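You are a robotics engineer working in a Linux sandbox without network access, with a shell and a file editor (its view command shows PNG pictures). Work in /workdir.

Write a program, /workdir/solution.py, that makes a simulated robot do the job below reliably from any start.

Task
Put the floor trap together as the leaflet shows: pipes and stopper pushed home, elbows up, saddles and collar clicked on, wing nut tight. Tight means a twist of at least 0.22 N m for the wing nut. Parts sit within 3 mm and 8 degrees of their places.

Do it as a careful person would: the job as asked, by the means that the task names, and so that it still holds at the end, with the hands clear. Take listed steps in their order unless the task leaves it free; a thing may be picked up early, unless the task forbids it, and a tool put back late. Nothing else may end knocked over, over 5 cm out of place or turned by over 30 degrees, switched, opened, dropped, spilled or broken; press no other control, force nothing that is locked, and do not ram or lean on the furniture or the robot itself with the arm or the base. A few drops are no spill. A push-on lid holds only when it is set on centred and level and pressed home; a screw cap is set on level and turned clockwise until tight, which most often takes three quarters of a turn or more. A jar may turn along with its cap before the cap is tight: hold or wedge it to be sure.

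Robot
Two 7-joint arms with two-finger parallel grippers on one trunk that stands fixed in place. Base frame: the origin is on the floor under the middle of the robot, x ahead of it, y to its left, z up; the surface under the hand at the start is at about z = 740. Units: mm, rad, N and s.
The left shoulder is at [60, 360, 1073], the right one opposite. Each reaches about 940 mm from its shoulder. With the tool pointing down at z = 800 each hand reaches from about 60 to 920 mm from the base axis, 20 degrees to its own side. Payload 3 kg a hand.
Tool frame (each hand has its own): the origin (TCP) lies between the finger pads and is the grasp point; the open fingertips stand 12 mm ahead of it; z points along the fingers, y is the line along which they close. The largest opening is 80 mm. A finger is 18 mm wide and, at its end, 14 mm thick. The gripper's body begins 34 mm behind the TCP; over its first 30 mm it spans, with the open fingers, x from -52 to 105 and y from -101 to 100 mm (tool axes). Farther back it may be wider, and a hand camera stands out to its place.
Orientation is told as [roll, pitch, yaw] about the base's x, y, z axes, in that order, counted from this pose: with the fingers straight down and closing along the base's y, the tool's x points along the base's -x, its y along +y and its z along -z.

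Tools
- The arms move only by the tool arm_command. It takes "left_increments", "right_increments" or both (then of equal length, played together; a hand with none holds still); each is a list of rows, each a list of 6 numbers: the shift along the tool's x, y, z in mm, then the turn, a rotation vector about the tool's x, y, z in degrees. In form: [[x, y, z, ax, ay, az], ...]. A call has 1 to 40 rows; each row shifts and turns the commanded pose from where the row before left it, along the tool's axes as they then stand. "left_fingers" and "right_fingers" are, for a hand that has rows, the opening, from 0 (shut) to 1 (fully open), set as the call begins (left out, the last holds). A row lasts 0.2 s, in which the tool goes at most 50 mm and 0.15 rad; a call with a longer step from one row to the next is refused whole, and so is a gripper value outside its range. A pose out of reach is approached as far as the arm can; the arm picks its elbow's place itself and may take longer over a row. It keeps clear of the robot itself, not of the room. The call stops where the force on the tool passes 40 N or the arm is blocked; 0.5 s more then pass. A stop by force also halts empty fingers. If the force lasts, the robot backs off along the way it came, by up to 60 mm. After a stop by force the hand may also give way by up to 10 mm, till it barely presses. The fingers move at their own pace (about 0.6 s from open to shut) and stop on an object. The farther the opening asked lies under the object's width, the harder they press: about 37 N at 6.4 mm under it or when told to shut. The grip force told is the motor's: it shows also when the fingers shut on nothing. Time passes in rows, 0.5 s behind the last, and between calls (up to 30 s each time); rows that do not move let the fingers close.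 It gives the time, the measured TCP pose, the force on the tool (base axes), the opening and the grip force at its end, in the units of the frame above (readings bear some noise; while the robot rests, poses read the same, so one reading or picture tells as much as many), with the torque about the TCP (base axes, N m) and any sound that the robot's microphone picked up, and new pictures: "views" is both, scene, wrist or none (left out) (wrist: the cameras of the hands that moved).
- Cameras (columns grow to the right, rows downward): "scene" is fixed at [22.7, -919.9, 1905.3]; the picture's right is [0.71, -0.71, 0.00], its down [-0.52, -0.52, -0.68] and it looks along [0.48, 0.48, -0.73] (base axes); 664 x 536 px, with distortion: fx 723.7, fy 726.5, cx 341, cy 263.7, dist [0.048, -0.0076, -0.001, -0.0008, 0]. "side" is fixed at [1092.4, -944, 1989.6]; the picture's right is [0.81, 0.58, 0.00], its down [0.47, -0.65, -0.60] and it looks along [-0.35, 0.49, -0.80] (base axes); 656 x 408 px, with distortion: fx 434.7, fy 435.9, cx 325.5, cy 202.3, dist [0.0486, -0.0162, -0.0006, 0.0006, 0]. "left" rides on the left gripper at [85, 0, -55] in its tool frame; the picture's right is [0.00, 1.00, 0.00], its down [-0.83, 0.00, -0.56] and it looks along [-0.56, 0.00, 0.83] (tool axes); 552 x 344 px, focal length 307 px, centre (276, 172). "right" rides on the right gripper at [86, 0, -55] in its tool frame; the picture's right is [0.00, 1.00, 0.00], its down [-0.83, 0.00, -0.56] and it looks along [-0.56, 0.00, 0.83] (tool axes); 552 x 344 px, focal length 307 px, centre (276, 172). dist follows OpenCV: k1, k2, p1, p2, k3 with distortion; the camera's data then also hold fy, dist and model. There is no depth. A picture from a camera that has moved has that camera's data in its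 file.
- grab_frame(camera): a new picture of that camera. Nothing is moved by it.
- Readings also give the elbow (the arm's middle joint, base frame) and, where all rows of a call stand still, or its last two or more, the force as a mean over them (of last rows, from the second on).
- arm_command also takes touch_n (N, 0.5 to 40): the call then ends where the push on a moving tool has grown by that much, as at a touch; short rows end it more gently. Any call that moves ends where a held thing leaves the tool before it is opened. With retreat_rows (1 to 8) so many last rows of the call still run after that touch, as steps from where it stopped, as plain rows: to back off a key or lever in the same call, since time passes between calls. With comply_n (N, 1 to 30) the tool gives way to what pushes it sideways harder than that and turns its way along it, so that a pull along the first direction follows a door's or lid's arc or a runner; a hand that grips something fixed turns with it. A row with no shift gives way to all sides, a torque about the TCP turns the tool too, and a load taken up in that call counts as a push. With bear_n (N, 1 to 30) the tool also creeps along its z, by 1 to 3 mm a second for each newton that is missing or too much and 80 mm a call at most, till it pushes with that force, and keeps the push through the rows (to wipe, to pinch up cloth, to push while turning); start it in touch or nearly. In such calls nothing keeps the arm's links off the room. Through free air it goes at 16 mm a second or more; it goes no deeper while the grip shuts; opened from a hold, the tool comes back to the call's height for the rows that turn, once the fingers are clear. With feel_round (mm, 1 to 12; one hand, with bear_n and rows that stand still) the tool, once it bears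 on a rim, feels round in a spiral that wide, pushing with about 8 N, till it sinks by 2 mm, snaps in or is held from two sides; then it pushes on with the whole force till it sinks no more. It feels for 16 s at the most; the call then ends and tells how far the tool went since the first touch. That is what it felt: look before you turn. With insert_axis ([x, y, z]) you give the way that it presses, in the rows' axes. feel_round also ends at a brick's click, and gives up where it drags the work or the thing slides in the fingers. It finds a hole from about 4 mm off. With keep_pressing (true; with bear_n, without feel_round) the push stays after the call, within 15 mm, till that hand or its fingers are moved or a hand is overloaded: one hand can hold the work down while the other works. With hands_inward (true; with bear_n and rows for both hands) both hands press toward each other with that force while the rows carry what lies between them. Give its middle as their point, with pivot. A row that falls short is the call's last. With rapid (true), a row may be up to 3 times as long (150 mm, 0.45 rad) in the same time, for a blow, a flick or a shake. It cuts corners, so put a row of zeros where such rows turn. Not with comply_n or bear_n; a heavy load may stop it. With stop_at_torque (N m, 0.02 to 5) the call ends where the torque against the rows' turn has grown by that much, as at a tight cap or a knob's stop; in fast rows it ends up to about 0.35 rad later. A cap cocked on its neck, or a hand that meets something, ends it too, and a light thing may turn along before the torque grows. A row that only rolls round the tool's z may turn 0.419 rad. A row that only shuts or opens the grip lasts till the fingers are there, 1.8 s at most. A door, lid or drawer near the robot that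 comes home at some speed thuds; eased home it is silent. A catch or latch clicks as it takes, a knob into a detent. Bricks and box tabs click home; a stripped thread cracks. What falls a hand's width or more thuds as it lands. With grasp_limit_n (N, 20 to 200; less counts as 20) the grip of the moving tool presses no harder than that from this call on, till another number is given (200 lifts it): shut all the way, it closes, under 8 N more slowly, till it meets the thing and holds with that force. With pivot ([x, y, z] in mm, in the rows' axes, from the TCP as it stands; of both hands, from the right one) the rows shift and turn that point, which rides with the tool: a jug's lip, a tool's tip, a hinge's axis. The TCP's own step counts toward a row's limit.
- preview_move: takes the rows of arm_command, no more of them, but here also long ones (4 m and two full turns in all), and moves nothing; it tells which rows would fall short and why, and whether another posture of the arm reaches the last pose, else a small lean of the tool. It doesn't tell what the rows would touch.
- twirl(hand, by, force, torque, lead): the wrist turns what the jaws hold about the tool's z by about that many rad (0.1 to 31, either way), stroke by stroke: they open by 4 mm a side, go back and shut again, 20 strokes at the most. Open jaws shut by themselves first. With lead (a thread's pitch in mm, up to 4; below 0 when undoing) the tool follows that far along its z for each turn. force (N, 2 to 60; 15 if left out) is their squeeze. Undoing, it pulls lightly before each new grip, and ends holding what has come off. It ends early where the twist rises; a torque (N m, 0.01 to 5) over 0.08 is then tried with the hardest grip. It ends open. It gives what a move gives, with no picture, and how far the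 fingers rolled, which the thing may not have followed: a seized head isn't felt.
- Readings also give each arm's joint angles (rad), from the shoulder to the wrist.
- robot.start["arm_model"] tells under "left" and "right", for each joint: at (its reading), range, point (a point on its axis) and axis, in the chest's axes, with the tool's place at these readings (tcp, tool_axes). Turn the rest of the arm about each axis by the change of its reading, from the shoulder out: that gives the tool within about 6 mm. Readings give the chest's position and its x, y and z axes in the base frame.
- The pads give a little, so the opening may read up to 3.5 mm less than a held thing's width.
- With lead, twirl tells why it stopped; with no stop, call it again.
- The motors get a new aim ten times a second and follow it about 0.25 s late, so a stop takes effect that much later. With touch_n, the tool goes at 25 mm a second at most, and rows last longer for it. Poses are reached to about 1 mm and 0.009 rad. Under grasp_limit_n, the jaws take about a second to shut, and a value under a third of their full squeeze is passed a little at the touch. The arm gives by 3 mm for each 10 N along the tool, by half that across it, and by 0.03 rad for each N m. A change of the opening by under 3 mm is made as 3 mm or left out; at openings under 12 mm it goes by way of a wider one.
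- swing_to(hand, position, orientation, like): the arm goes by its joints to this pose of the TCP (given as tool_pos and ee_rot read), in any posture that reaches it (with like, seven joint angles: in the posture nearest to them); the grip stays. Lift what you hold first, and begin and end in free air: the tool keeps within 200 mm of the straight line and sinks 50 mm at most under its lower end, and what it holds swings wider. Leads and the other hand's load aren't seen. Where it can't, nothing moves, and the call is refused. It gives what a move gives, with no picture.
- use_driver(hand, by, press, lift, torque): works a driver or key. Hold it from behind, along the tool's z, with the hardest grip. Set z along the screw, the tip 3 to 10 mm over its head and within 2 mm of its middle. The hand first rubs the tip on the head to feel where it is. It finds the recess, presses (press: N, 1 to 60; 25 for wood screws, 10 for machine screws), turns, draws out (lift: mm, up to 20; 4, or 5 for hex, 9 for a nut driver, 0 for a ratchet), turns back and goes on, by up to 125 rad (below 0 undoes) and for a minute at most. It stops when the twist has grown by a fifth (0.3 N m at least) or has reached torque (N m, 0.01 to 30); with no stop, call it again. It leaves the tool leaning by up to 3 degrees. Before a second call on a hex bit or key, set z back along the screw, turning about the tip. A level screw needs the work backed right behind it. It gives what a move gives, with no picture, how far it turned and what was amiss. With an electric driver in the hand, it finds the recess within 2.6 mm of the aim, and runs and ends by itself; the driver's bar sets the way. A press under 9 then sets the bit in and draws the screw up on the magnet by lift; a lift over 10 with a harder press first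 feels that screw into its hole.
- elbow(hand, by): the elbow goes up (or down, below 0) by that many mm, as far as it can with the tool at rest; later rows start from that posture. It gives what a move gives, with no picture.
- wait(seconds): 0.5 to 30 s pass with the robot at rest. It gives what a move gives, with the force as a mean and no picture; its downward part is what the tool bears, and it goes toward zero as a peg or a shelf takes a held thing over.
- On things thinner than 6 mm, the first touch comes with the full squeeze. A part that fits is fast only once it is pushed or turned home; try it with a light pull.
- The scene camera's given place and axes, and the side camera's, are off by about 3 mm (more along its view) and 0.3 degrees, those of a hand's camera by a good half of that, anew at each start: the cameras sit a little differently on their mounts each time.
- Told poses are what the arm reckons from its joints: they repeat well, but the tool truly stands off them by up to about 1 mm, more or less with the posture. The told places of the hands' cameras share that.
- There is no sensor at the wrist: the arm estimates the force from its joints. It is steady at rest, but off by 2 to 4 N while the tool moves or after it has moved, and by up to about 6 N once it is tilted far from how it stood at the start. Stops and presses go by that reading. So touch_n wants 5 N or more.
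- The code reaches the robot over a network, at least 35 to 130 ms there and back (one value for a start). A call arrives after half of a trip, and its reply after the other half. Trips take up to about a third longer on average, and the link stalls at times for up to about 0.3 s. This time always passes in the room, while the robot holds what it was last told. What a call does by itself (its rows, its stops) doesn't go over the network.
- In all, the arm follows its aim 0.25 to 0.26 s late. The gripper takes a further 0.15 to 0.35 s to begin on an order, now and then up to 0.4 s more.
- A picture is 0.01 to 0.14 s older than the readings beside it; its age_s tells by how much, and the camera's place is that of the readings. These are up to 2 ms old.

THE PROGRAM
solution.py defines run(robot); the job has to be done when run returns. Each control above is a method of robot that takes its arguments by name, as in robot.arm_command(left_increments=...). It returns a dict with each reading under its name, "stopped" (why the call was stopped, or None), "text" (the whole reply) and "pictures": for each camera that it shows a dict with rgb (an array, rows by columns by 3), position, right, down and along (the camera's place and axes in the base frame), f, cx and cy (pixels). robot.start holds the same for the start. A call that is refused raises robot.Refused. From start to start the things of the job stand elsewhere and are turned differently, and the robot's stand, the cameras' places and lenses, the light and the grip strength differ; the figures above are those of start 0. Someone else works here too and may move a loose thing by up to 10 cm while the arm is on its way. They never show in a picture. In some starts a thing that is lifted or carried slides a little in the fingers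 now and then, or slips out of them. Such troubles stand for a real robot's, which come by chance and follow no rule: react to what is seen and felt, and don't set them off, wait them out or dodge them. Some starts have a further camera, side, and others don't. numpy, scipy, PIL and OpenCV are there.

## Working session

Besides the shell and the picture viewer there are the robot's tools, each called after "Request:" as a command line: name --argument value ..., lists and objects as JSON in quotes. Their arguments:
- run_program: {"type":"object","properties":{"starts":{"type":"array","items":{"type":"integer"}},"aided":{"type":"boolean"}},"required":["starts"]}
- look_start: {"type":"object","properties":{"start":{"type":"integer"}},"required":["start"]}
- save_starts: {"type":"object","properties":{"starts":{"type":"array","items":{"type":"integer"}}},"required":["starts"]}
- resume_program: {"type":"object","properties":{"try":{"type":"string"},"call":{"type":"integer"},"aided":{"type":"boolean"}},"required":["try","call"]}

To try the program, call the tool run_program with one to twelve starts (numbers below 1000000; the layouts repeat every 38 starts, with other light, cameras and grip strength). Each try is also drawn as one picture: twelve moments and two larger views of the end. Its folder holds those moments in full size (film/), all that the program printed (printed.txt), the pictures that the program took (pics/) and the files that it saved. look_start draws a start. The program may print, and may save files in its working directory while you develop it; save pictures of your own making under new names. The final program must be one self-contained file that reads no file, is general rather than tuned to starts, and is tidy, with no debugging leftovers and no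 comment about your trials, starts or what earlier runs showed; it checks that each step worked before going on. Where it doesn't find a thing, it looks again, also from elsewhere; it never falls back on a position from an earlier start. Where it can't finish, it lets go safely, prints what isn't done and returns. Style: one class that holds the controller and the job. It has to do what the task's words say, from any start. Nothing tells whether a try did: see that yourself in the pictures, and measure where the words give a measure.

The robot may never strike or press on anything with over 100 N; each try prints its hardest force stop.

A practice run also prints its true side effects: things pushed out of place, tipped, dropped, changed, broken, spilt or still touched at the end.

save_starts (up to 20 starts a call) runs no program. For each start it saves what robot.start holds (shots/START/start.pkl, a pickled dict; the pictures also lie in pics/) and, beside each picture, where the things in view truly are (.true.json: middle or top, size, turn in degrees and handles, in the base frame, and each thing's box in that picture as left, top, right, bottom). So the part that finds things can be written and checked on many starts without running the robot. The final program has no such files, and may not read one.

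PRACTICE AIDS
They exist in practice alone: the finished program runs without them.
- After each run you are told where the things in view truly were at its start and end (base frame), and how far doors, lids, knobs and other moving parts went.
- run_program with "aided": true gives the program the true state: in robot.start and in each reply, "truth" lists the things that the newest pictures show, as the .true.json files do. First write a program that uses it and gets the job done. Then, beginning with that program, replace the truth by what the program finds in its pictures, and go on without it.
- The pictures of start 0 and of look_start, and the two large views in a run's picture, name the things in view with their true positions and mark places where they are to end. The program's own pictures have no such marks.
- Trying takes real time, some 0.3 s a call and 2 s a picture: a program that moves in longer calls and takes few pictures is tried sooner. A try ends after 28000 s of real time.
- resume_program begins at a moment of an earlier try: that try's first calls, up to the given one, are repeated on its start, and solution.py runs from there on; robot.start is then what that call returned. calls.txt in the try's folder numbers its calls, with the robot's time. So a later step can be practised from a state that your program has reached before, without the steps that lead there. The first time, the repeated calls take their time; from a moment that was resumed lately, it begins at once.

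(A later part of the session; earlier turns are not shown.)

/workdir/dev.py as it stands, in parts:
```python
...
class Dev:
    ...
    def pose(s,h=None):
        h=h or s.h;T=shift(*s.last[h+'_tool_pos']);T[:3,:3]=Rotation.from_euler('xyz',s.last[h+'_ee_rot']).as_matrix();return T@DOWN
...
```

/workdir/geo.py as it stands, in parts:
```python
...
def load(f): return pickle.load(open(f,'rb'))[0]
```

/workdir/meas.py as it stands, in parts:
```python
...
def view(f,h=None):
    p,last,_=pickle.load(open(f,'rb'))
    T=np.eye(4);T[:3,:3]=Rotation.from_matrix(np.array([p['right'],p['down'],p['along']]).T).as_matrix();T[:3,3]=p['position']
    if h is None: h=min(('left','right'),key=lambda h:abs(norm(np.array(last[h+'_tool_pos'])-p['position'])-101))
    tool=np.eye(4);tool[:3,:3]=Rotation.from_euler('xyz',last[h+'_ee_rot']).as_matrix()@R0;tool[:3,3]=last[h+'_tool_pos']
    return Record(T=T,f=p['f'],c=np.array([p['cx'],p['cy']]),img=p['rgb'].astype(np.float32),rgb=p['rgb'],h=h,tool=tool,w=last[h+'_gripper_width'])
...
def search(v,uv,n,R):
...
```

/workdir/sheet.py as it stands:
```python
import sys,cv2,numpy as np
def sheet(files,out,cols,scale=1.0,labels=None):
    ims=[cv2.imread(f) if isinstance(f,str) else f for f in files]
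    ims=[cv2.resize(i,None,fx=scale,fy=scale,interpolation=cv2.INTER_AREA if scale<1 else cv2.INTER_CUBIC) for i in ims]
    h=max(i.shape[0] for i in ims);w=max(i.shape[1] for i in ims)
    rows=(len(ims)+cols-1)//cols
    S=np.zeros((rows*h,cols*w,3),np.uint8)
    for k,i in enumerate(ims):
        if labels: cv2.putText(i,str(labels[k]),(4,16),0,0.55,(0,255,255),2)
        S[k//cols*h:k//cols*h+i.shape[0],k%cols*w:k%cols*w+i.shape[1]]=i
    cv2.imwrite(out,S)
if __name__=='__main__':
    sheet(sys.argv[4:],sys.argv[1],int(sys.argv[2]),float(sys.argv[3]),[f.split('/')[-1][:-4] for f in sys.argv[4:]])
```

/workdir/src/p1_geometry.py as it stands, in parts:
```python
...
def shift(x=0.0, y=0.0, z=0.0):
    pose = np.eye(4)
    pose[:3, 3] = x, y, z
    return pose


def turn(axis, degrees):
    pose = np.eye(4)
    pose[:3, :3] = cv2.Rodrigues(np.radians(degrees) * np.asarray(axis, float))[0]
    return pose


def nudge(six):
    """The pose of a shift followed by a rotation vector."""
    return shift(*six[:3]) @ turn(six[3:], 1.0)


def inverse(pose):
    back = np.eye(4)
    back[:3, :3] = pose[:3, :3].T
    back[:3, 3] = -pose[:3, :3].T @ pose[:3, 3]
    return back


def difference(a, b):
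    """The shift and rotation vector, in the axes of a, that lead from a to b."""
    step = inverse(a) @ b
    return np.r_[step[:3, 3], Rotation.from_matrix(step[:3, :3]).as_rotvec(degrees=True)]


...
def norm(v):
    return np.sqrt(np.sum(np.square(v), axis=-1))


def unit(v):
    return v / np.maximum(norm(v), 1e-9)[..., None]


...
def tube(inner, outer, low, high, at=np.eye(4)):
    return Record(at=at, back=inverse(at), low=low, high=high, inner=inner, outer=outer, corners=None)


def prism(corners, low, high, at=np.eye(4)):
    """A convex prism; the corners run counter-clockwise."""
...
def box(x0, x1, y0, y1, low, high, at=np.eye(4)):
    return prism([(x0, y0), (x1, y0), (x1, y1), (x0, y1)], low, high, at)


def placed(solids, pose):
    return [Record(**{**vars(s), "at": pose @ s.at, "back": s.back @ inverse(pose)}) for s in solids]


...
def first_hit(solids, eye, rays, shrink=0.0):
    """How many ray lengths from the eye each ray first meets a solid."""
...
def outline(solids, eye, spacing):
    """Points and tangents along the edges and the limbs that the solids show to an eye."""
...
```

View /workdir/tmp/a.png

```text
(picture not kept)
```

```bash
cd /workdir; cat > src/p3_models.py <<'EOF'


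# ---------------------------------------------------------------- the things of the job

TABLE, BOARD = 740.0, 12.0  # the table's height, and the thickness of the trap's board
LYING = turn(Y, 90)  # puts a solid's z along x
ACROSS = np.array([[0, 0, 1, 0], [1, 0, 0, 0], [0, 1, 0, 0], [0, 0, 0, 1.0]])  # a profile in y and z
INLETS, BLANK = (72, -72, -144), 144  # where the sockets point


def trap_solids():
    """The origin lies on the board, under the rod; the outlet's socket points along x."""
    solids = [box(-164.5, 104.5, -194.4, 194.4, -BOARD, 0), tube(51.6, 55, 0, 105), tube(0, 4, 0, 169.8),
              tube(27.3, 29, 50, 85, shift(z=62) @ LYING)]
    solids += [tube(22.3, 24, 50, 81, turn(Z, a) @ shift(z=25) @ LYING) for a in (*INLETS, BLANK)]
    for foot in (turn(Z, a) @ shift(103, y) for a in INLETS for y in (31, -31)):
        solids += [tube(0, 8, 0, 3, foot), tube(0, 3.2, 3, 21, foot)]
    return solids


def saddle_solids():
    a = np.radians(np.linspace(0, 180, 9))
    arch = [prism([(r * np.cos(k), 22 + r * np.sin(k)) for r, k in ((21.2, u), (26.5, u), (26.5, v), (21.2, v))],
                  -7, 7, ACROSS) for u, v in zip(a, a[1:])]
    return arch + [box(-7, 7, -14, 14, 45, 58)] + [tube(5, 7.8, 0, 24, shift(y=y)) for y in (31, -31)]


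def octagon(radius):
    a = np.radians(22.5 + 45 * np.arange(8))
    return radius / np.cos(np.pi / 8) * np.c_[np.cos(a), np.sin(a)]


def rest(height, pitch=0.0, roll=0.0):
    return shift(z=height) @ turn(Y, pitch) @ turn(X, roll)


def kind(solids, colour, rests, count=1, period=360, holder=()):
    """A kind of thing: how it may rest on a surface, and after how many degrees of yaw it looks the same."""
    return Record(solids=solids, colour=colour, rests=rests, count=count, period=period, holder=list(holder))


WING = [(7, 3.2), (17.2, 5.5), (21.7, 17.9), (14.2, 21.1), (7, 11.4)]
KINDS = {
    "trap": kind(trap_solids(), "grey", [rest(BOARD)]),
    "leaflet": kind([box(0, 3, -210, 210, 0, 297)], "pale", [rest(1, 26.8)]),
    "baffle": kind([box(-2, 2, -42, 42, 0, 69.5), box(-2, 2, -16, 16, 69.5, 86)], "blue", [rest(4.2, 2.1)],
                   holder=[box(-18, 18, -50, 50, 0, 21)]),
    "outlet": kind([tube(21.8, 25, -50, 26, LYING), tube(25.1, 28.5, 26, 50, LYING)], "pale",
                   [rest(31.3, -1.7), rest(27.3, -2.6)], holder=[box(-48, 32, -33, 33, 0, 14)]),
    "stopper": kind([tube(0, 20, -21.5, -3.4, LYING), prism(octagon(22.7), -3.4, 21.5, LYING)], "pale", [rest(22.7)]),
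    "branch": kind([tube(16.8, 20, -97.5, -31.5, LYING), tube(0, 23.5, -31.5, 0, LYING), tube(21.7, 23.5, -17, 52),
                    box(-17, 17, -17, 17, -25, -21)], "pale", [rest(25, -3.3)], count=3),
    "saddle": kind(saddle_solids(), "black", [rest(8.3, 91), rest(0)], count=3),
    "bung": kind([tube(0, 20, 0, 14), tube(0, 23.5, 14, 17), box(-15, 15, -6, 6, 17, 33)], "red", [rest(0)],
                 count=3, period=180),
    "collar": kind([tube(55.4, 58.8, 0, 8), tube(51.6, 58.8, 8, 38)], "grey", [rest(0)], period=0),
    "lid": kind([tube(4.4, 50, 0, 7), tube(4.4, 58, 7, 11), tube(4.4, 16, 11, 25)], "pale", [rest(0)], period=0),
    "nut": kind([tube(4.15, 9, 0, 12)] + [prism(WING, -2, 2, turn(Z, a) @ turn(X, 90)) for a in (0, 180)], "brass",
                [rest(0)], period=180),
}


def finger_solids(width):
    """Both fingers, in the tool's frame."""
    near = width / 2
    tip = [(near, -8), (near + 14, -8), (near + 13, 12), (near, 12)]
    root = [(near + 4, -34), (near + 25, -34), (near + 24, -22), (near + 14, -8), (near + 2, -8)]
    return [prism(profile, -half, half, turn(Z, a) @ ACROSS) for a in (0, 180) for profile, half in ((tip, 9), (root, 10.5))]
EOF
cat > src/p4_vision.py <<'EOF'


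# ---------------------------------------------------------------- fitting models to the edges in pictures

def make_view(picture, hand, tool, width):
    told = np.eye(4)
    told[:3] = np.transpose([picture[name] for name in ("right", "down", "along", "position")])
    told[:3, :3] = Rotation.from_matrix(told[:3, :3]).as_matrix()
    shade = np.log(cv2.GaussianBlur(np.asarray(picture["rgb"], np.float32), (0, 0), 0.7) + 12)
    return Record(hand=hand, told=told, pose=told, f=picture["f"], centre=np.array([picture["cx"], picture["cy"]]) - 0.5,
                  size=np.array(shade.shape[1::-1]), shade=shade, fingers=placed(finger_solids(width), tool),
                  slopes=[cv2.Sobel(shade, -1, dx, 1 - dx, scale=0.125) for dx in (1, 0)])


def project(view, points):
    """Pixels and depths of points, and which of them lie within the picture."""
    seen = (points - view.pose[:3, 3]) @ view.pose[:3, :3]
    depth = np.maximum(seen[..., 2], 1.0)
    pixels = view.centre + view.f * seen[..., :2] / depth[..., None]
    return pixels, depth, (depth > 20) & np.all((pixels > 2) & (pixels < view.size - 3), axis=-1)


def sample(image, pixels):
    pixels = pixels.astype(np.float32)
    return cv2.remap(image, pixels[..., 0], pixels[..., 1], cv2.INTER_LINEAR)


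def visible_edges(view, solids, others):
    """The model's edge points that a view shows: each with its pixel, its normal in the picture, and a weight."""
    eye = view.pose[:3, 3]
    away = np.median([norm(s.at[:3, 3] - eye) for s in solids])
    points, tangents = outline(solids, eye, np.clip(4 * away / view.f, 1.2, 5))
    inside = project(view, points)[2]
    points, tangents = points[inside], tangents[inside]
    rays = points - eye
    sides, length = unit(np.cross(rays, tangents)), norm(rays)
    beyond = np.maximum(*(first_hit(solids, eye, rays + k * sides) for k in (0.7, -0.7))) * length - length
    free = (first_hit(others, eye, rays, -1.0) * length > length - 4) & (first_hit(view.fingers, eye, rays, -1.5) > 1)
    keep = free & (beyond > -1.5) & (norm(np.cross(unit(rays), tangents)) > 0.25)
    points, tangents, sides = points[keep], tangents[keep], sides[keep]
    pixels, depth, _ = project(view, points)
    along = unit(project(view, points + 0.1 * tangents)[0] - pixels)
    normals = along[:, ::-1] * [1, -1]
    gain = 10 * np.sum((project(view, points + 0.1 * sides)[0] - pixels) * normals, 1)
    return Record(points=points, pixels=pixels, normals=normals, rates=sides * gain[:, None],
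                  weights=np.where(beyond[keep] > 5, 1.0, 0.35), slack=np.hypot(0.6, 0.25 * view.f / depth))


def edge_peaks(view, edges, steps):
    """Across each edge point, at these offsets in pixels: how clear an edge peaks there, and exactly where."""
    at = edges.pixels[:, None] + edges.normals[:, None] * steps[:, None]
    dx, dy = (sample(slope, at) for slope in view.slopes)
    nx, ny = edges.normals.T[:, :, None, None]
    across, along = norm(dx * nx + dy * ny), norm(dy * nx - dx * ny)
    before, after = np.roll(across, 1, 1), np.roll(across, -1, 1)
    strength = np.maximum(across - 1.5 * along - 0.008, 0) * (across >= before) * (across > after)
    strength[:, [0, -1]] = 0
    offset = 0.5 * (after - before) / np.maximum(2 * across - before - after, 1e-6)
    return strength / (strength + 0.03), steps + np.clip(offset, -0.5, 0.5) * (steps[1] - steps[0])


def best_offsets(clarity, places, rates, weights, slack, prior, generator):
    """The motion, in standard deviations, that brings most edge points onto peaks: by annealed random search."""
    count, middle = rates.shape[1], places.shape[1] // 2
    mean, spread = np.zeros(count), np.eye(count) * 1.2
    rows = np.arange(len(rates))[:, None] * places.shape[1]
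    for stage in range(6):
        tolerance = max(1.0, 0.22 * np.median(norm(rates @ spread))) / 0.7
        blurred = clarity.astype(np.float32)
        for _ in range(3):
            wider = cv2.GaussianBlur(clarity.astype(np.float32), (0, 1), tolerance, borderType=cv2.BORDER_CONSTANT)
            blurred = np.minimum(wider * tolerance * 2.5, cv2.dilate(blurred, np.ones((1, 2 * int(tolerance) + 1))))
        tries = mean + generator.standard_normal((900 if stage == 0 else 300, count)) @ spread.T
        tries[0], tries[1] = mean, 0
        columns = np.clip(rates @ tries.T / 0.7 + middle + 0.5, 0, 2 * middle).astype(int)
        scores = weights @ blurred.ravel()[rows + columns] / weights.sum() - prior * np.sum((tries - 0) ** 2, 1)
        best = tries[np.argsort(-scores)[:20]]
        mean = best[0]
        spread = np.linalg.cholesky((best - mean).T @ (best - mean) / 20 + 0.05 * spread @ spread.T)
    return mean


def fit(solids, pose, frame, leeway, views, others=(), rounds=3):
    """Moves a model, by about so many mm and degrees in a frame's axes, till its edges lie on those in the views."""
    leeway = np.array(leeway, float)
    free, total, generator = leeway > 0, np.zeros(6), np.random.default_rng(0)
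    result = Record(pose=pose, quality=0.0, seen=0.0, moved=total, information=np.zeros((6, 6)))
    for stage in range(rounds):
        model = placed(solids, result.pose)
        sights = [(view, visible_edges(view, model, others)) for view in views]
        sights = [(view, edges) for view, edges in sights if len(edges.points) > 3]
        if not sights:
            result.quality = 0.0
            break
        points, push, weights, slack = (np.concatenate([getattr(edges, name) for _, edges in sights])
                                        for name in ("points", "rates", "weights", "slack"))
        twist = np.radians(np.cross(points - frame[:3, 3] - frame[:3, :3] @ total[:3], push))
        full = np.c_[push @ frame[:3, :3], twist @ frame[:3, :3]]
        rates, scale = (full * leeway)[:, free], (1.0, 0.25, 0.0)[min(stage, 2)]
        steps = 0.7 * np.arange(-(reach := int(np.clip(3.5 * scale * norm(rates).max(), 7, 90))), reach + 1)
        clarity, places = map(np.vstack, zip(*(edge_peaks(view, edges, steps) for view, edges in sights)))
        step = np.zeros(free.sum())
        if scale:
            few = slice(None, None, 1 + len(rates) // 350)
            step = scale * best_offsets(clarity[few], places[few], scale * rates[few], weights[few], slack[few],
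                                        0.004 * scale ** 2, generator)
        for width in (1.6, 1.3, 1.0, 1.0):
            gaps = places - (rates @ step)[:, None]
            support = clarity * np.exp(-0.5 * (gaps / (width * slack[:, None])) ** 2)
            pick = np.arange(len(gaps)), support.argmax(1)
            trust = weights * support[pick] / slack ** 2 * min(0.3, 60 / len(rates))
            normal = (rates.T * trust) @ rates + np.eye(len(step))
            step += np.linalg.solve(normal, rates.T @ (trust * gaps[pick]) - step - total[free] / leeway[free])
        total[free] += step * leeway[free]
        result = Record(pose=frame @ nudge(total) @ inverse(frame) @ pose, quality=weights @ support[pick] / weights.sum(),
                        seen=weights.sum(), moved=total, information=(full.T * trust) @ full)
    return result
EOF
cat > lab.py <<'EOF'
import glob,pickle,time,sys
for _f in sorted(glob.glob('/workdir/src/p[1-6]*.py')): exec(compile(open(_f).read(),_f,'exec'))
from sheet import sheet
np.set_printoptions(precision=2,suppress=True,linewidth=200)
NAMES={'test bung':'bung','siphon baffle':'baffle','sealing lid':'lid','inlet branch':'branch','pipe saddle':'saddle','blanking stopper':'stopper','outlet pipe':'outlet','riser collar':'collar','wing nut':'nut','leaflet':'leaflet'}
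STARTS=[0,1,10,12,17,21,24,28]
def survey(s):
    st,shots,things=pickle.load(open(f'/workdir/runs/014_start{s}/survey.pkl','rb'));V=[]
    for h,tag,tool,q,pic in shots:
        v=make_view(pic,h,tool,80);v.tag=tag;v.rgb=pic['rgb'];V.append(v)
    return st,V,things
def true_poses(t):
    """candidate model poses for a truth record"""
    n=NAMES[t['name']];k=KINDS[n];c=np.array(t['centre']);y=t['yaw']
    def at(yaw,r,off):
        R=turn(Z,yaw)@r;o=c-R[:3,:3]@np.array(off,float);return shift(o[0],o[1],TABLE)@R
    if n=='branch': return [at(y-90,k.rests[0],(-37,0,13.5))]
    if n in('outlet','stopper'): return [at(y-90,k.rests[0],(0,0,0))]
    if n=='baffle': return [at(a,k.rests[0],(0,0,43)) for a in(0,180)]
    if n=='leaflet': return [at(y+90,k.rests[0],(0,0,148))]
    if n=='saddle': return [at(y+a,k.rests[int(c[2]>760)],(0,0,29)) for a in(0,180,90,-90)]
    return [at(y,k.rests[0],(0,0,0))]
def true_trap(things):
    b=[t for t in things if t['name']=='siphon baffle'][0];return shift(b['centre'][0]-87,b['centre'][1]+275,752)
def draw(v,models,scale=2,others=()):
    im=cv2.resize(np.clip(np.exp(v.shade)-12,0,255).astype(np.uint8)[...,::-1],None,fx=scale,fy=scale,interpolation=cv2.INTER_CUBIC)
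    for m in models:
        e=visible_edges(v,m,others)
        for p,w in zip(e.pixels,e.weights): cv2.circle(im,tuple(((p+.5)*scale*16-8).astype(int)),12,(0,255,0) if w>.5 else (255,128,0),-1,cv2.LINE_AA,4)
    return im
EOF
grep -n "def proj" -A4 meas.py geo.py | head -20
cat > t1.py <<'EOF'
from lab import *
for s in STARTS[:5]:
    st,V,things=survey(s);T=true_trap(things);F=T@shift(z=50)
    for v in V:
        if v.tag[0]!='t':continue
        t=time.time();r=fit(KINDS['trap'].solids,T,F,[4,4,4,.3,.3,.7],[v]);print(s,v.hand,v.tag,r.moved,'q %.2f n %d t %.2f'%(r.quality,r.seen,time.time()-t))
EOF
python3 t1.py | head -60
```

```text
meas.py:15:def proj(v,T,P):
meas.py-16-    q=apply(inverse(T),P); return v.c+v.f*q[:,:2]/np.maximum(q[:,2:],1)
meas.py-17-def fixed_outline(solids,eye,nc=64,nl=10):
meas.py-18-    P=[];D=[]
meas.py-19-    for s in solids:
--
geo.py:4:def project(p,P):
geo.py-5-    q=(np.asarray(P,float)-p['position'])@axes(p).T
geo.py-6-    z=np.maximum(q[...,2],1e-3)
geo.py-7-    x,y=q[...,0]/z,q[...,1]/z
geo.py-8-    if 'dist' in p:
0 right t1 [-4.73  3.5   1.52  0.11  0.1   0.1 ] q 0.54 n 683 t 0.05
0 right t2 [ 1.83  5.04  2.72  0.05 -0.12  0.03] q 0.55 n 723 t 0.05
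0 right t3 [-5.41 -0.91  3.39 -0.01  0.1   0.11] q 0.57 n 756 t 0.05
0 right t4 [-3.8  -4.88  2.41 -0.08  0.05  0.11] q 0.56 n 766 t 0.05
0 right t5 [ 0.69 -6.33  2.72 -0.19 -0.09  0.01] q 0.59 n 877 t 0.04
0 right t6 [ 4.33 -4.06  2.35 -0.22 -0.1   0.11] q 0.62 n 837 t 0.04
0 left t1 [ 0.45 -1.14  0.32  0.01  0.07 -0.12] q 0.50 n 682 t 0.04
0 left t3 [ 0.79 -0.4   0.94 -0.01  0.11 -0.19] q 0.53 n 739 t 0.04
0 left t4 [ 1.09 -0.16  1.04  0.03  0.   -0.19] q 0.54 n 706 t 0.04
0 left t5 [ 1.18  0.18  0.11  0.02  0.04 -0.26] q 0.59 n 834 t 0.04
1 right t1 [1.07 0.8  1.23 0.02 0.05 0.08] q 0.56 n 679 t 0.04
1 right t2 [ 1.17 -0.1   1.17  0.1   0.02  0.06] q 0.55 n 723 t 0.04
1 right t3 [ 0.03  0.65  1.39 -0.06 -0.04  0.11] q 0.59 n 743 t 0.04
1 right t4 [-0.    0.54  1.15 -0.02 -0.15  0.12] q 0.59 n 751 t 0.04
1 right t5 [ 0.05 -0.14  1.53  0.05 -0.3   0.02] q 0.61 n 871 t 0.04
1 right t6 [ 0.19 -0.61  1.18  0.1  -0.13  0.09] q 0.65 n 821 t 0.04
1 left t0 [ 5.   -0.47  0.3  -0.01 -0.1   0.03] q 0.55 n 768 t 0.05
1 left t1 [ 4.6  -0.55  1.19  0.07  0.04  0.08] q 0.59 n 677 t 0.04
1 left t2 [ 4.69  0.89  0.92 -0.12 -0.02  0.1 ] q 0.60 n 756 t 0.05
1 left t3 [ 3.68 -1.    0.98  0.08 -0.04 -0.02] q 0.57 n 736 t 0.04
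1 left t4 [ 3.   -0.56  0.61  0.07 -0.18 -0.07] q 0.59 n 708 t 0.04
1 left t5 [ 2.51  0.33  0.33 -0.04 -0.21 -0.06] q 0.64 n 834 t 0.05
1 left t6 [ 2.94  1.12  0.82 -0.13 -0.22  0.07] q 0.68 n 840 t 0.04
10 right t1 [-1.08  1.34 -0.1   0.17  0.1   0.01] q 0.59 n 680 t 0.04
10 right t2 [ 0.3   2.5  -0.03  0.19 -0.1  -0.1 ] q 0.59 n 723 t 0.05
10 right t3 [-0.91  0.05  0.37 -0.03  0.02 -0.04] q 0.63 n 750 t 0.04
10 right t4 [-0.18 -0.87  0.26 -0.15 -0.03 -0.02] q 0.60 n 764 t 0.05
10 right t5 [ 1.51 -0.88  0.65 -0.19 -0.25 -0.13] q 0.63 n 874 t 0.04
10 right t6 [ 2.23  0.04  0.16 -0.1  -0.24 -0.07] q 0.67 n 825 t 0.04
10 left t1 [ 3.47 -0.4   0.93 -0.13  0.08  0.1 ] q 0.47 n 678 t 0.04
10 left t2 [ 1.7  -0.3   0.64 -0.15 -0.14  0.12] q 0.52 n 756 t 0.04
10 left t3 [ 3.79 -1.72  0.92 -0.09  0.11  0.07] q 0.48 n 736 t 0.04
10 left t4 [ 3.41 -2.71  0.96  0.03 -0.04  0.01] q 0.49 n 706 t 0.04
10 left t5 [ 2.04 -2.98  0.57  0.02 -0.03 -0.06] q 0.53 n 836 t 0.04
12 right t1 [0.72 0.99 0.35 0.26 0.01 0.04] q 0.57 n 680 t 0.04
12 right t2 [ 0.98 -0.95  0.37  0.12 -0.1  -0.03] q 0.59 n 722 t 0.04
12 right t3 [-0.24  1.19  0.49  0.11  0.12 -0.02] q 0.59 n 749 t 0.04
12 right t4 [-0.96  0.4   0.85  0.03  0.13  0.01] q 0.61 n 751 t 0.04
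12 right t5 [-1.47 -0.05  0.79 -0.07  0.02 -0.13] q 0.62 n 872 t 0.05
12 left t1 [ 2.85  2.57 -5.08  0.13  0.21 -0.07] q 0.49 n 677 t 0.05
12 left t2 [-0.27  4.03 -5.13 -0.05  0.01 -0.12] q 0.55 n 746 t 0.05
12 left t3 [ 1.08  1.4  -5.93  0.14  0.18 -0.1 ] q 0.53 n 729 t 0.04
12 left t4 [ 0.04 -0.29 -5.76  0.22  0.04 -0.11] q 0.54 n 687 t 0.04
12 left t5 [-1.93 -0.53 -6.34  0.17 -0.05 -0.23] q 0.57 n 828 t 0.05
12 left t6 [-2.48  0.77 -5.14  0.12 -0.11  0.02] q 0.63 n 825 t 0.05
17 right t0 [-0.88 -2.04  0.07 -0.26 -0.03 -0.19] q 0.42 n 767 t 0.05
17 right t1 [-0.28 -1.96 -1.06 -0.03  0.22 -0.13] q 0.37 n 676 t 0.04
17 right t2 [-0.97 -0.45 -0.05  0.02  0.13 -0.12] q 0.42 n 719 t 0.05
17 right t3 [ 0.33 -2.33 -0.34 -0.2   0.14 -0.1 ] q 0.48 n 750 t 0.05
17 right t4 [ 1.45 -1.45 -0.92 -0.22  0.01 -0.15] q 0.47 n 766 t 0.04
17 right t5 [ 2.01 -0.66 -0.2  -0.25 -0.18 -0.2 ] q 0.50 n 872 t 0.04
17 right t6 [ 1.19  0.97 -0.24 -0.08 -0.06 -0.13] q 0.50 n 825 t 0.04
17 left t1 [ 1.65 -3.    1.3  -0.02 -0.02 -0.17] q 0.58 n 679 t 0.04
17 left t2 [ 3.48 -1.22  1.51  0.06 -0.04 -0.11] q 0.62 n 758 t 0.05
17 left t3 [ 0.66 -3.23  1.82 -0.16  0.09 -0.21] q 0.59 n 734 t 0.05
17 left t4 [-0.27 -1.68  1.77 -0.11  0.09 -0.25] q 0.60 n 708 t 0.05
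17 left t5 [-0.33 -0.28  1.41 -0.05  0.2  -0.31] q 0.65 n 833 t 0.05
17 left t6 [ 1.33  0.65  1.8   0.02  0.15 -0.17] q 0.67 n 830 t 0.04
```

```bash
cd /workdir; cat >> src/p4_vision.py <<'EOF'


def calibrate(views, trap, others=()):
    """From one hand's views of the trap: how its camera truly sits on its mount, and where the trap stands."""
    mount, doubt = np.zeros(6), np.array([3, 3, 3, 0.2, 0.2, 0.2, 9, 9, 0.5, 0.02, 0.02, 3])
    for leeway in ([4, 4, 4, 0.4, 0.4, 1.0], [1.5, 1.5, 1.5, 0.4, 0.4, 0.5]):
        frame = trap @ shift(z=40)
        normal = np.diag(doubt ** -2.0)
        pull = -normal @ np.r_[mount, 0, 0, trap[2, 3] - TABLE - BOARD, 0, 0, 0]
        for view in views:
            view.pose = view.told @ nudge(mount)
            found = fit(KINDS["trap"].solids, trap, frame, leeway, [view], others)
            if found.quality > 0.25:
                camera = inverse(frame) @ view.pose
                effect = np.transpose([difference(np.eye(4), camera @ nudge(e) @ inverse(camera)) for e in np.eye(6) / 100])
                rates = np.c_[-100 * effect, np.eye(6)]
                noise = np.linalg.inv(found.information + 0.01 * np.eye(6)) + np.diag([0.35] * 3 + [0.05] * 3) ** 2
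                normal += rates.T @ np.linalg.solve(noise, rates)
                pull += rates.T @ np.linalg.solve(noise, found.moved)
        step = np.linalg.solve(normal, pull)
        mount, trap = mount + step[:6], trap @ shift(*step[6:9]) @ turn(Z, step[11])
    return mount, trap
EOF
cat > t2.py <<'EOF'
from lab import *
out={}
for s in STARTS:
    st,V,things=survey(s);T=true_trap(things)
    for h in('right','left'):
        W=[v for v in V if v.hand==h and v.tag[0]=='t'];m,P=calibrate(W,T)
        for v in V:
            if v.hand==h:v.pose=v.told@nudge(m)
        R=np.array([fit(KINDS['trap'].solids,P,P@shift(z=40),[1.5,1.5,1.5,.4,.4,.5],[v]).moved for v in W])
        print(s,h,len(W),'mount',m,'trap',difference(T,P)[[0,1,2,5]],'rms',np.sqrt((R**2).mean(0)));out[s,h]=(m,P)
pickle.dump(out,open('tmp/cal.pkl','wb'))
EOF
python3 t2.py
cat >> lab.py <<'EOF'
def calibrated(s):
    st,V,things=survey(s);cal=pickle.load(open('/workdir/tmp/cal.pkl','rb'))
    for v in V:v.pose=v.told@nudge(cal[s,v.hand][0])
    return st,V,things,{h:cal[s,h][1] for h in('left','right')}
EOF
cat > t3.py <<'EOF'
from lab import *
out={}
for s in STARTS:
    st,V,things,traps=calibrated(s);res=[('trap',traps['right'])];seen=set()
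    for t in things:
        n=NAMES[t['name']];k=KINDS[n];best=None
        if any(m==n and norm(np.array(t['centre'])[:2]-P[:2,3])<45 for m,P in res):continue
        for P in true_poses(t):
            F=shift(*P[:3,3]);L=[3,3,0,0,0,4*(k.period>0)] if n!='leaflet' else [20,20,0,0,0,2]
            r=fit(k.solids,P,F,L,[v for v in V if v.hand==('left' if P[1,3]>traps['right'][1,3] else 'right')],placed(KINDS['trap'].solids,traps['right']))
            if best is None or r.quality>best.quality:best=r
        res.append((n,best.pose))
        if s in(0,17) or n=='leaflet':print(s,n,best.moved[[0,1,5]],'q %.2f'%best.quality,int(best.seen), (inverse(traps['right'])@best.pose)[:2,3] if n=='leaflet' else '')
    out[s]=res
    if s==17: sheet([draw(v,[placed(KINDS[n].solids,P) for n,P in res],1.7)[::-1,::-1].copy() for v in V if v.hand+v.tag in('rights0','rights4','lefts3','lefts4')],'tmp/a.png',2)
pickle.dump(out,open('tmp/parts.pkl','wb'))
EOF
python3 t3.py
```

```text
0 right 6 mount [-3.14  1.77  4.56 -0.12 -0.1  -0.06] trap [-0.03 -0.44  0.11  0.07] rms [0.11 0.15 0.18 0.07 0.05 0.04]
0 left 4 mount [ 0.12 -0.1   0.83 -0.04  0.05 -0.01] trap [ 1.27 -0.63 -0.02 -0.19] rms [0.17 0.14 0.32 0.02 0.06 0.05]
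1 right 6 mount [-1.11 -1.37  0.69 -0.1   0.1   0.02] trap [0.56 0.08 0.21 0.11] rms [0.24 0.11 0.16 0.07 0.1  0.03]
1 left 7 mount [ 1.08 -1.71  0.11 -0.1  -0.05 -0.1 ] trap [ 3.82  0.34 -0.01  0.09] rms [0.13 0.05 0.23 0.05 0.12 0.06]
10 right 6 mount [-0.46  0.22  1.11 -0.2  -0.02 -0.11] trap [0.53 0.76 0.   0.  ] rms [0.13 0.07 0.2  0.05 0.12 0.04]
10 left 5 mount [-1.36 -1.7  -0.11 -0.07  0.07  0.07] trap [ 2.32 -1.57  0.07  0.02] rms [0.12 0.13 0.18 0.06 0.08 0.06]
12 right 5 mount [-0.3  -1.11 -0.06 -0.02 -0.12 -0.13] trap [-0.19 -0.12  0.02  0.01] rms [0.09 0.21 0.22 0.07 0.04 0.06]
12 left 6 mount [-0.95  0.28 -5.87 -0.17  0.05 -0.05] trap [-0.46  1.78 -0.12 -0.03] rms [0.23 0.16 0.37 0.1  0.07 0.07]
17 right 7 mount [ 0.7  -0.14  0.06 -0.22  0.11 -0.09] trap [ 0.31 -0.73  0.04 -0.03] rms [0.17 0.19 0.25 0.13 0.13 0.03]
17 left 6 mount [ 1.3  -0.72  1.14  0.12  0.11 -0.02] trap [ 1.51 -1.23 -0.03 -0.14] rms [0.14 0.12 0.22 0.03 0.07 0.06]
21 right 5 mount [ 1.   -2.58 -1.22 -0.05  0.21  0.06] trap [0.57 1.23 0.14 0.13] rms [0.18 0.19 0.19 0.06 0.14 0.03]
21 left 6 mount [-0.03 -1.68  0.6   0.04 -0.15 -0.1 ] trap [ 3.07 -0.56  0.06  0.1 ] rms [0.24 0.15 0.34 0.03 0.1  0.07]
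24 right 7 mount [-0.68 -1.74 -5.08 -0.2   0.04 -0.03] trap [ 0.94 -0.84 -0.26 -0.01] rms [0.17 0.12 0.23 0.04 0.06 0.04]
24 left 5 mount [0.93 0.77 0.17 0.03 0.09 0.04] trap [ 0.64  0.57  0.05 -0.01] rms [0.24 0.16 0.24 0.06 0.04 0.04]
28 right 7 mount [-1.3  -0.11 -2.58 -0.09 -0.09 -0.1 ] trap [ 1.42 -0.    0.05 -0.03] rms [0.21 0.13 0.25 0.04 0.07 0.04]
28 left 2 mount [-0.53 -0.67 -0.01 -0.   -0.06 -0.03] trap [-0.54 -0.61  0.01 -0.15] rms [0.06 0.04 0.19 0.04 0.07 0.04]
0 bung [2.09 0.08 0.93] q 0.46 256 
0 bung [ 1.22 -0.52 -0.58] q 0.45 353 
0 bung [1.5  0.25 0.41] q 0.48 494 
0 baffle [-1.04  0.69  0.66] q 0.38 627 
0 lid [ 0.18 -0.1   0.  ] q 0.55 573 
0 branch [ 1.1  -0.63  0.25] q 0.40 688 
0 saddle [-0.19 -0.63  0.26] q 0.42 265 
0 branch [ 2.04 -0.73 -0.17] q 0.43 905 
0 saddle [-0.5   0.56 -0.65] q 0.36 545 
0 branch [ 1.28 -0.45 -0.  ] q 0.42 820 
0 saddle [-0.34  0.31 -0.19] q 0.42 1007 
0 stopper [ 1.23 -0.56 -0.16] q 0.47 441 
0 outlet [ 1.5  -1.44  0.37] q 0.54 715 
0 collar [0.27 0.35 0.  ] q 0.46 1063 
0 nut [ 0.22 -0.74  1.75] q 0.38 202 
0 leaflet [-27.97   0.93  -0.1 ] q 0.45 669 [238.29 -39.74]
1 leaflet [-31.9    8.14   0.35] q 0.52 639 [246.82   7.58]
10 leaflet [-25.44  -2.19   0.38] q 0.56 648 [242.55  45.22]
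12 leaflet [-28.55  -1.46   0.15] q 0.49 673 [242.28  75.65]
17 bung [ 0.23 -1.23  0.13] q 0.51 318 
17 bung [ 0.6  -0.84 -0.91] q 0.49 505 
17 bung [ 0.17 -1.48  0.27] q 0.51 566 
17 baffle [-0.9  -0.07  0.72] q 0.32 708 
17 lid [-0.63 -0.23  0.  ] q 0.44 623 
17 branch [ 0.72 -1.15  0.  ] q 0.49 616 
17 saddle [-0.67 -0.13  0.05] q 0.35 804 
17 branch [ 1.4  -0.6  -0.39] q 0.50 970 
17 saddle [-1.32  0.69 -0.53] q 0.28 803 
17 branch [ 1.05 -0.57  0.06] q 0.51 1002 
17 saddle [-1.27  0.85 -0.14] q 0.34 403 
17 stopper [-0.04 -0.62  0.08] q 0.57 552 
17 outlet [ 0.49 -1.82  0.34] q 0.63 713 
17 collar [-2.02 -0.53  0.  ] q 0.41 1174 
17 nut [-0.91 -0.81  1.18] q 0.26 205 
17 leaflet [-26.46  -0.28   0.06] q 0.58 624 [259.47  50.59]
21 leaflet [-24.15   1.68  -0.26] q 0.47 634 [235.66  45.77]
24 leaflet [-27.17   1.34  -0.21] q 0.56 756 [249.17 113.91]
28 leaflet [-26.33   9.84  -0.33] q 0.55 610 [251.52   5.96]
```

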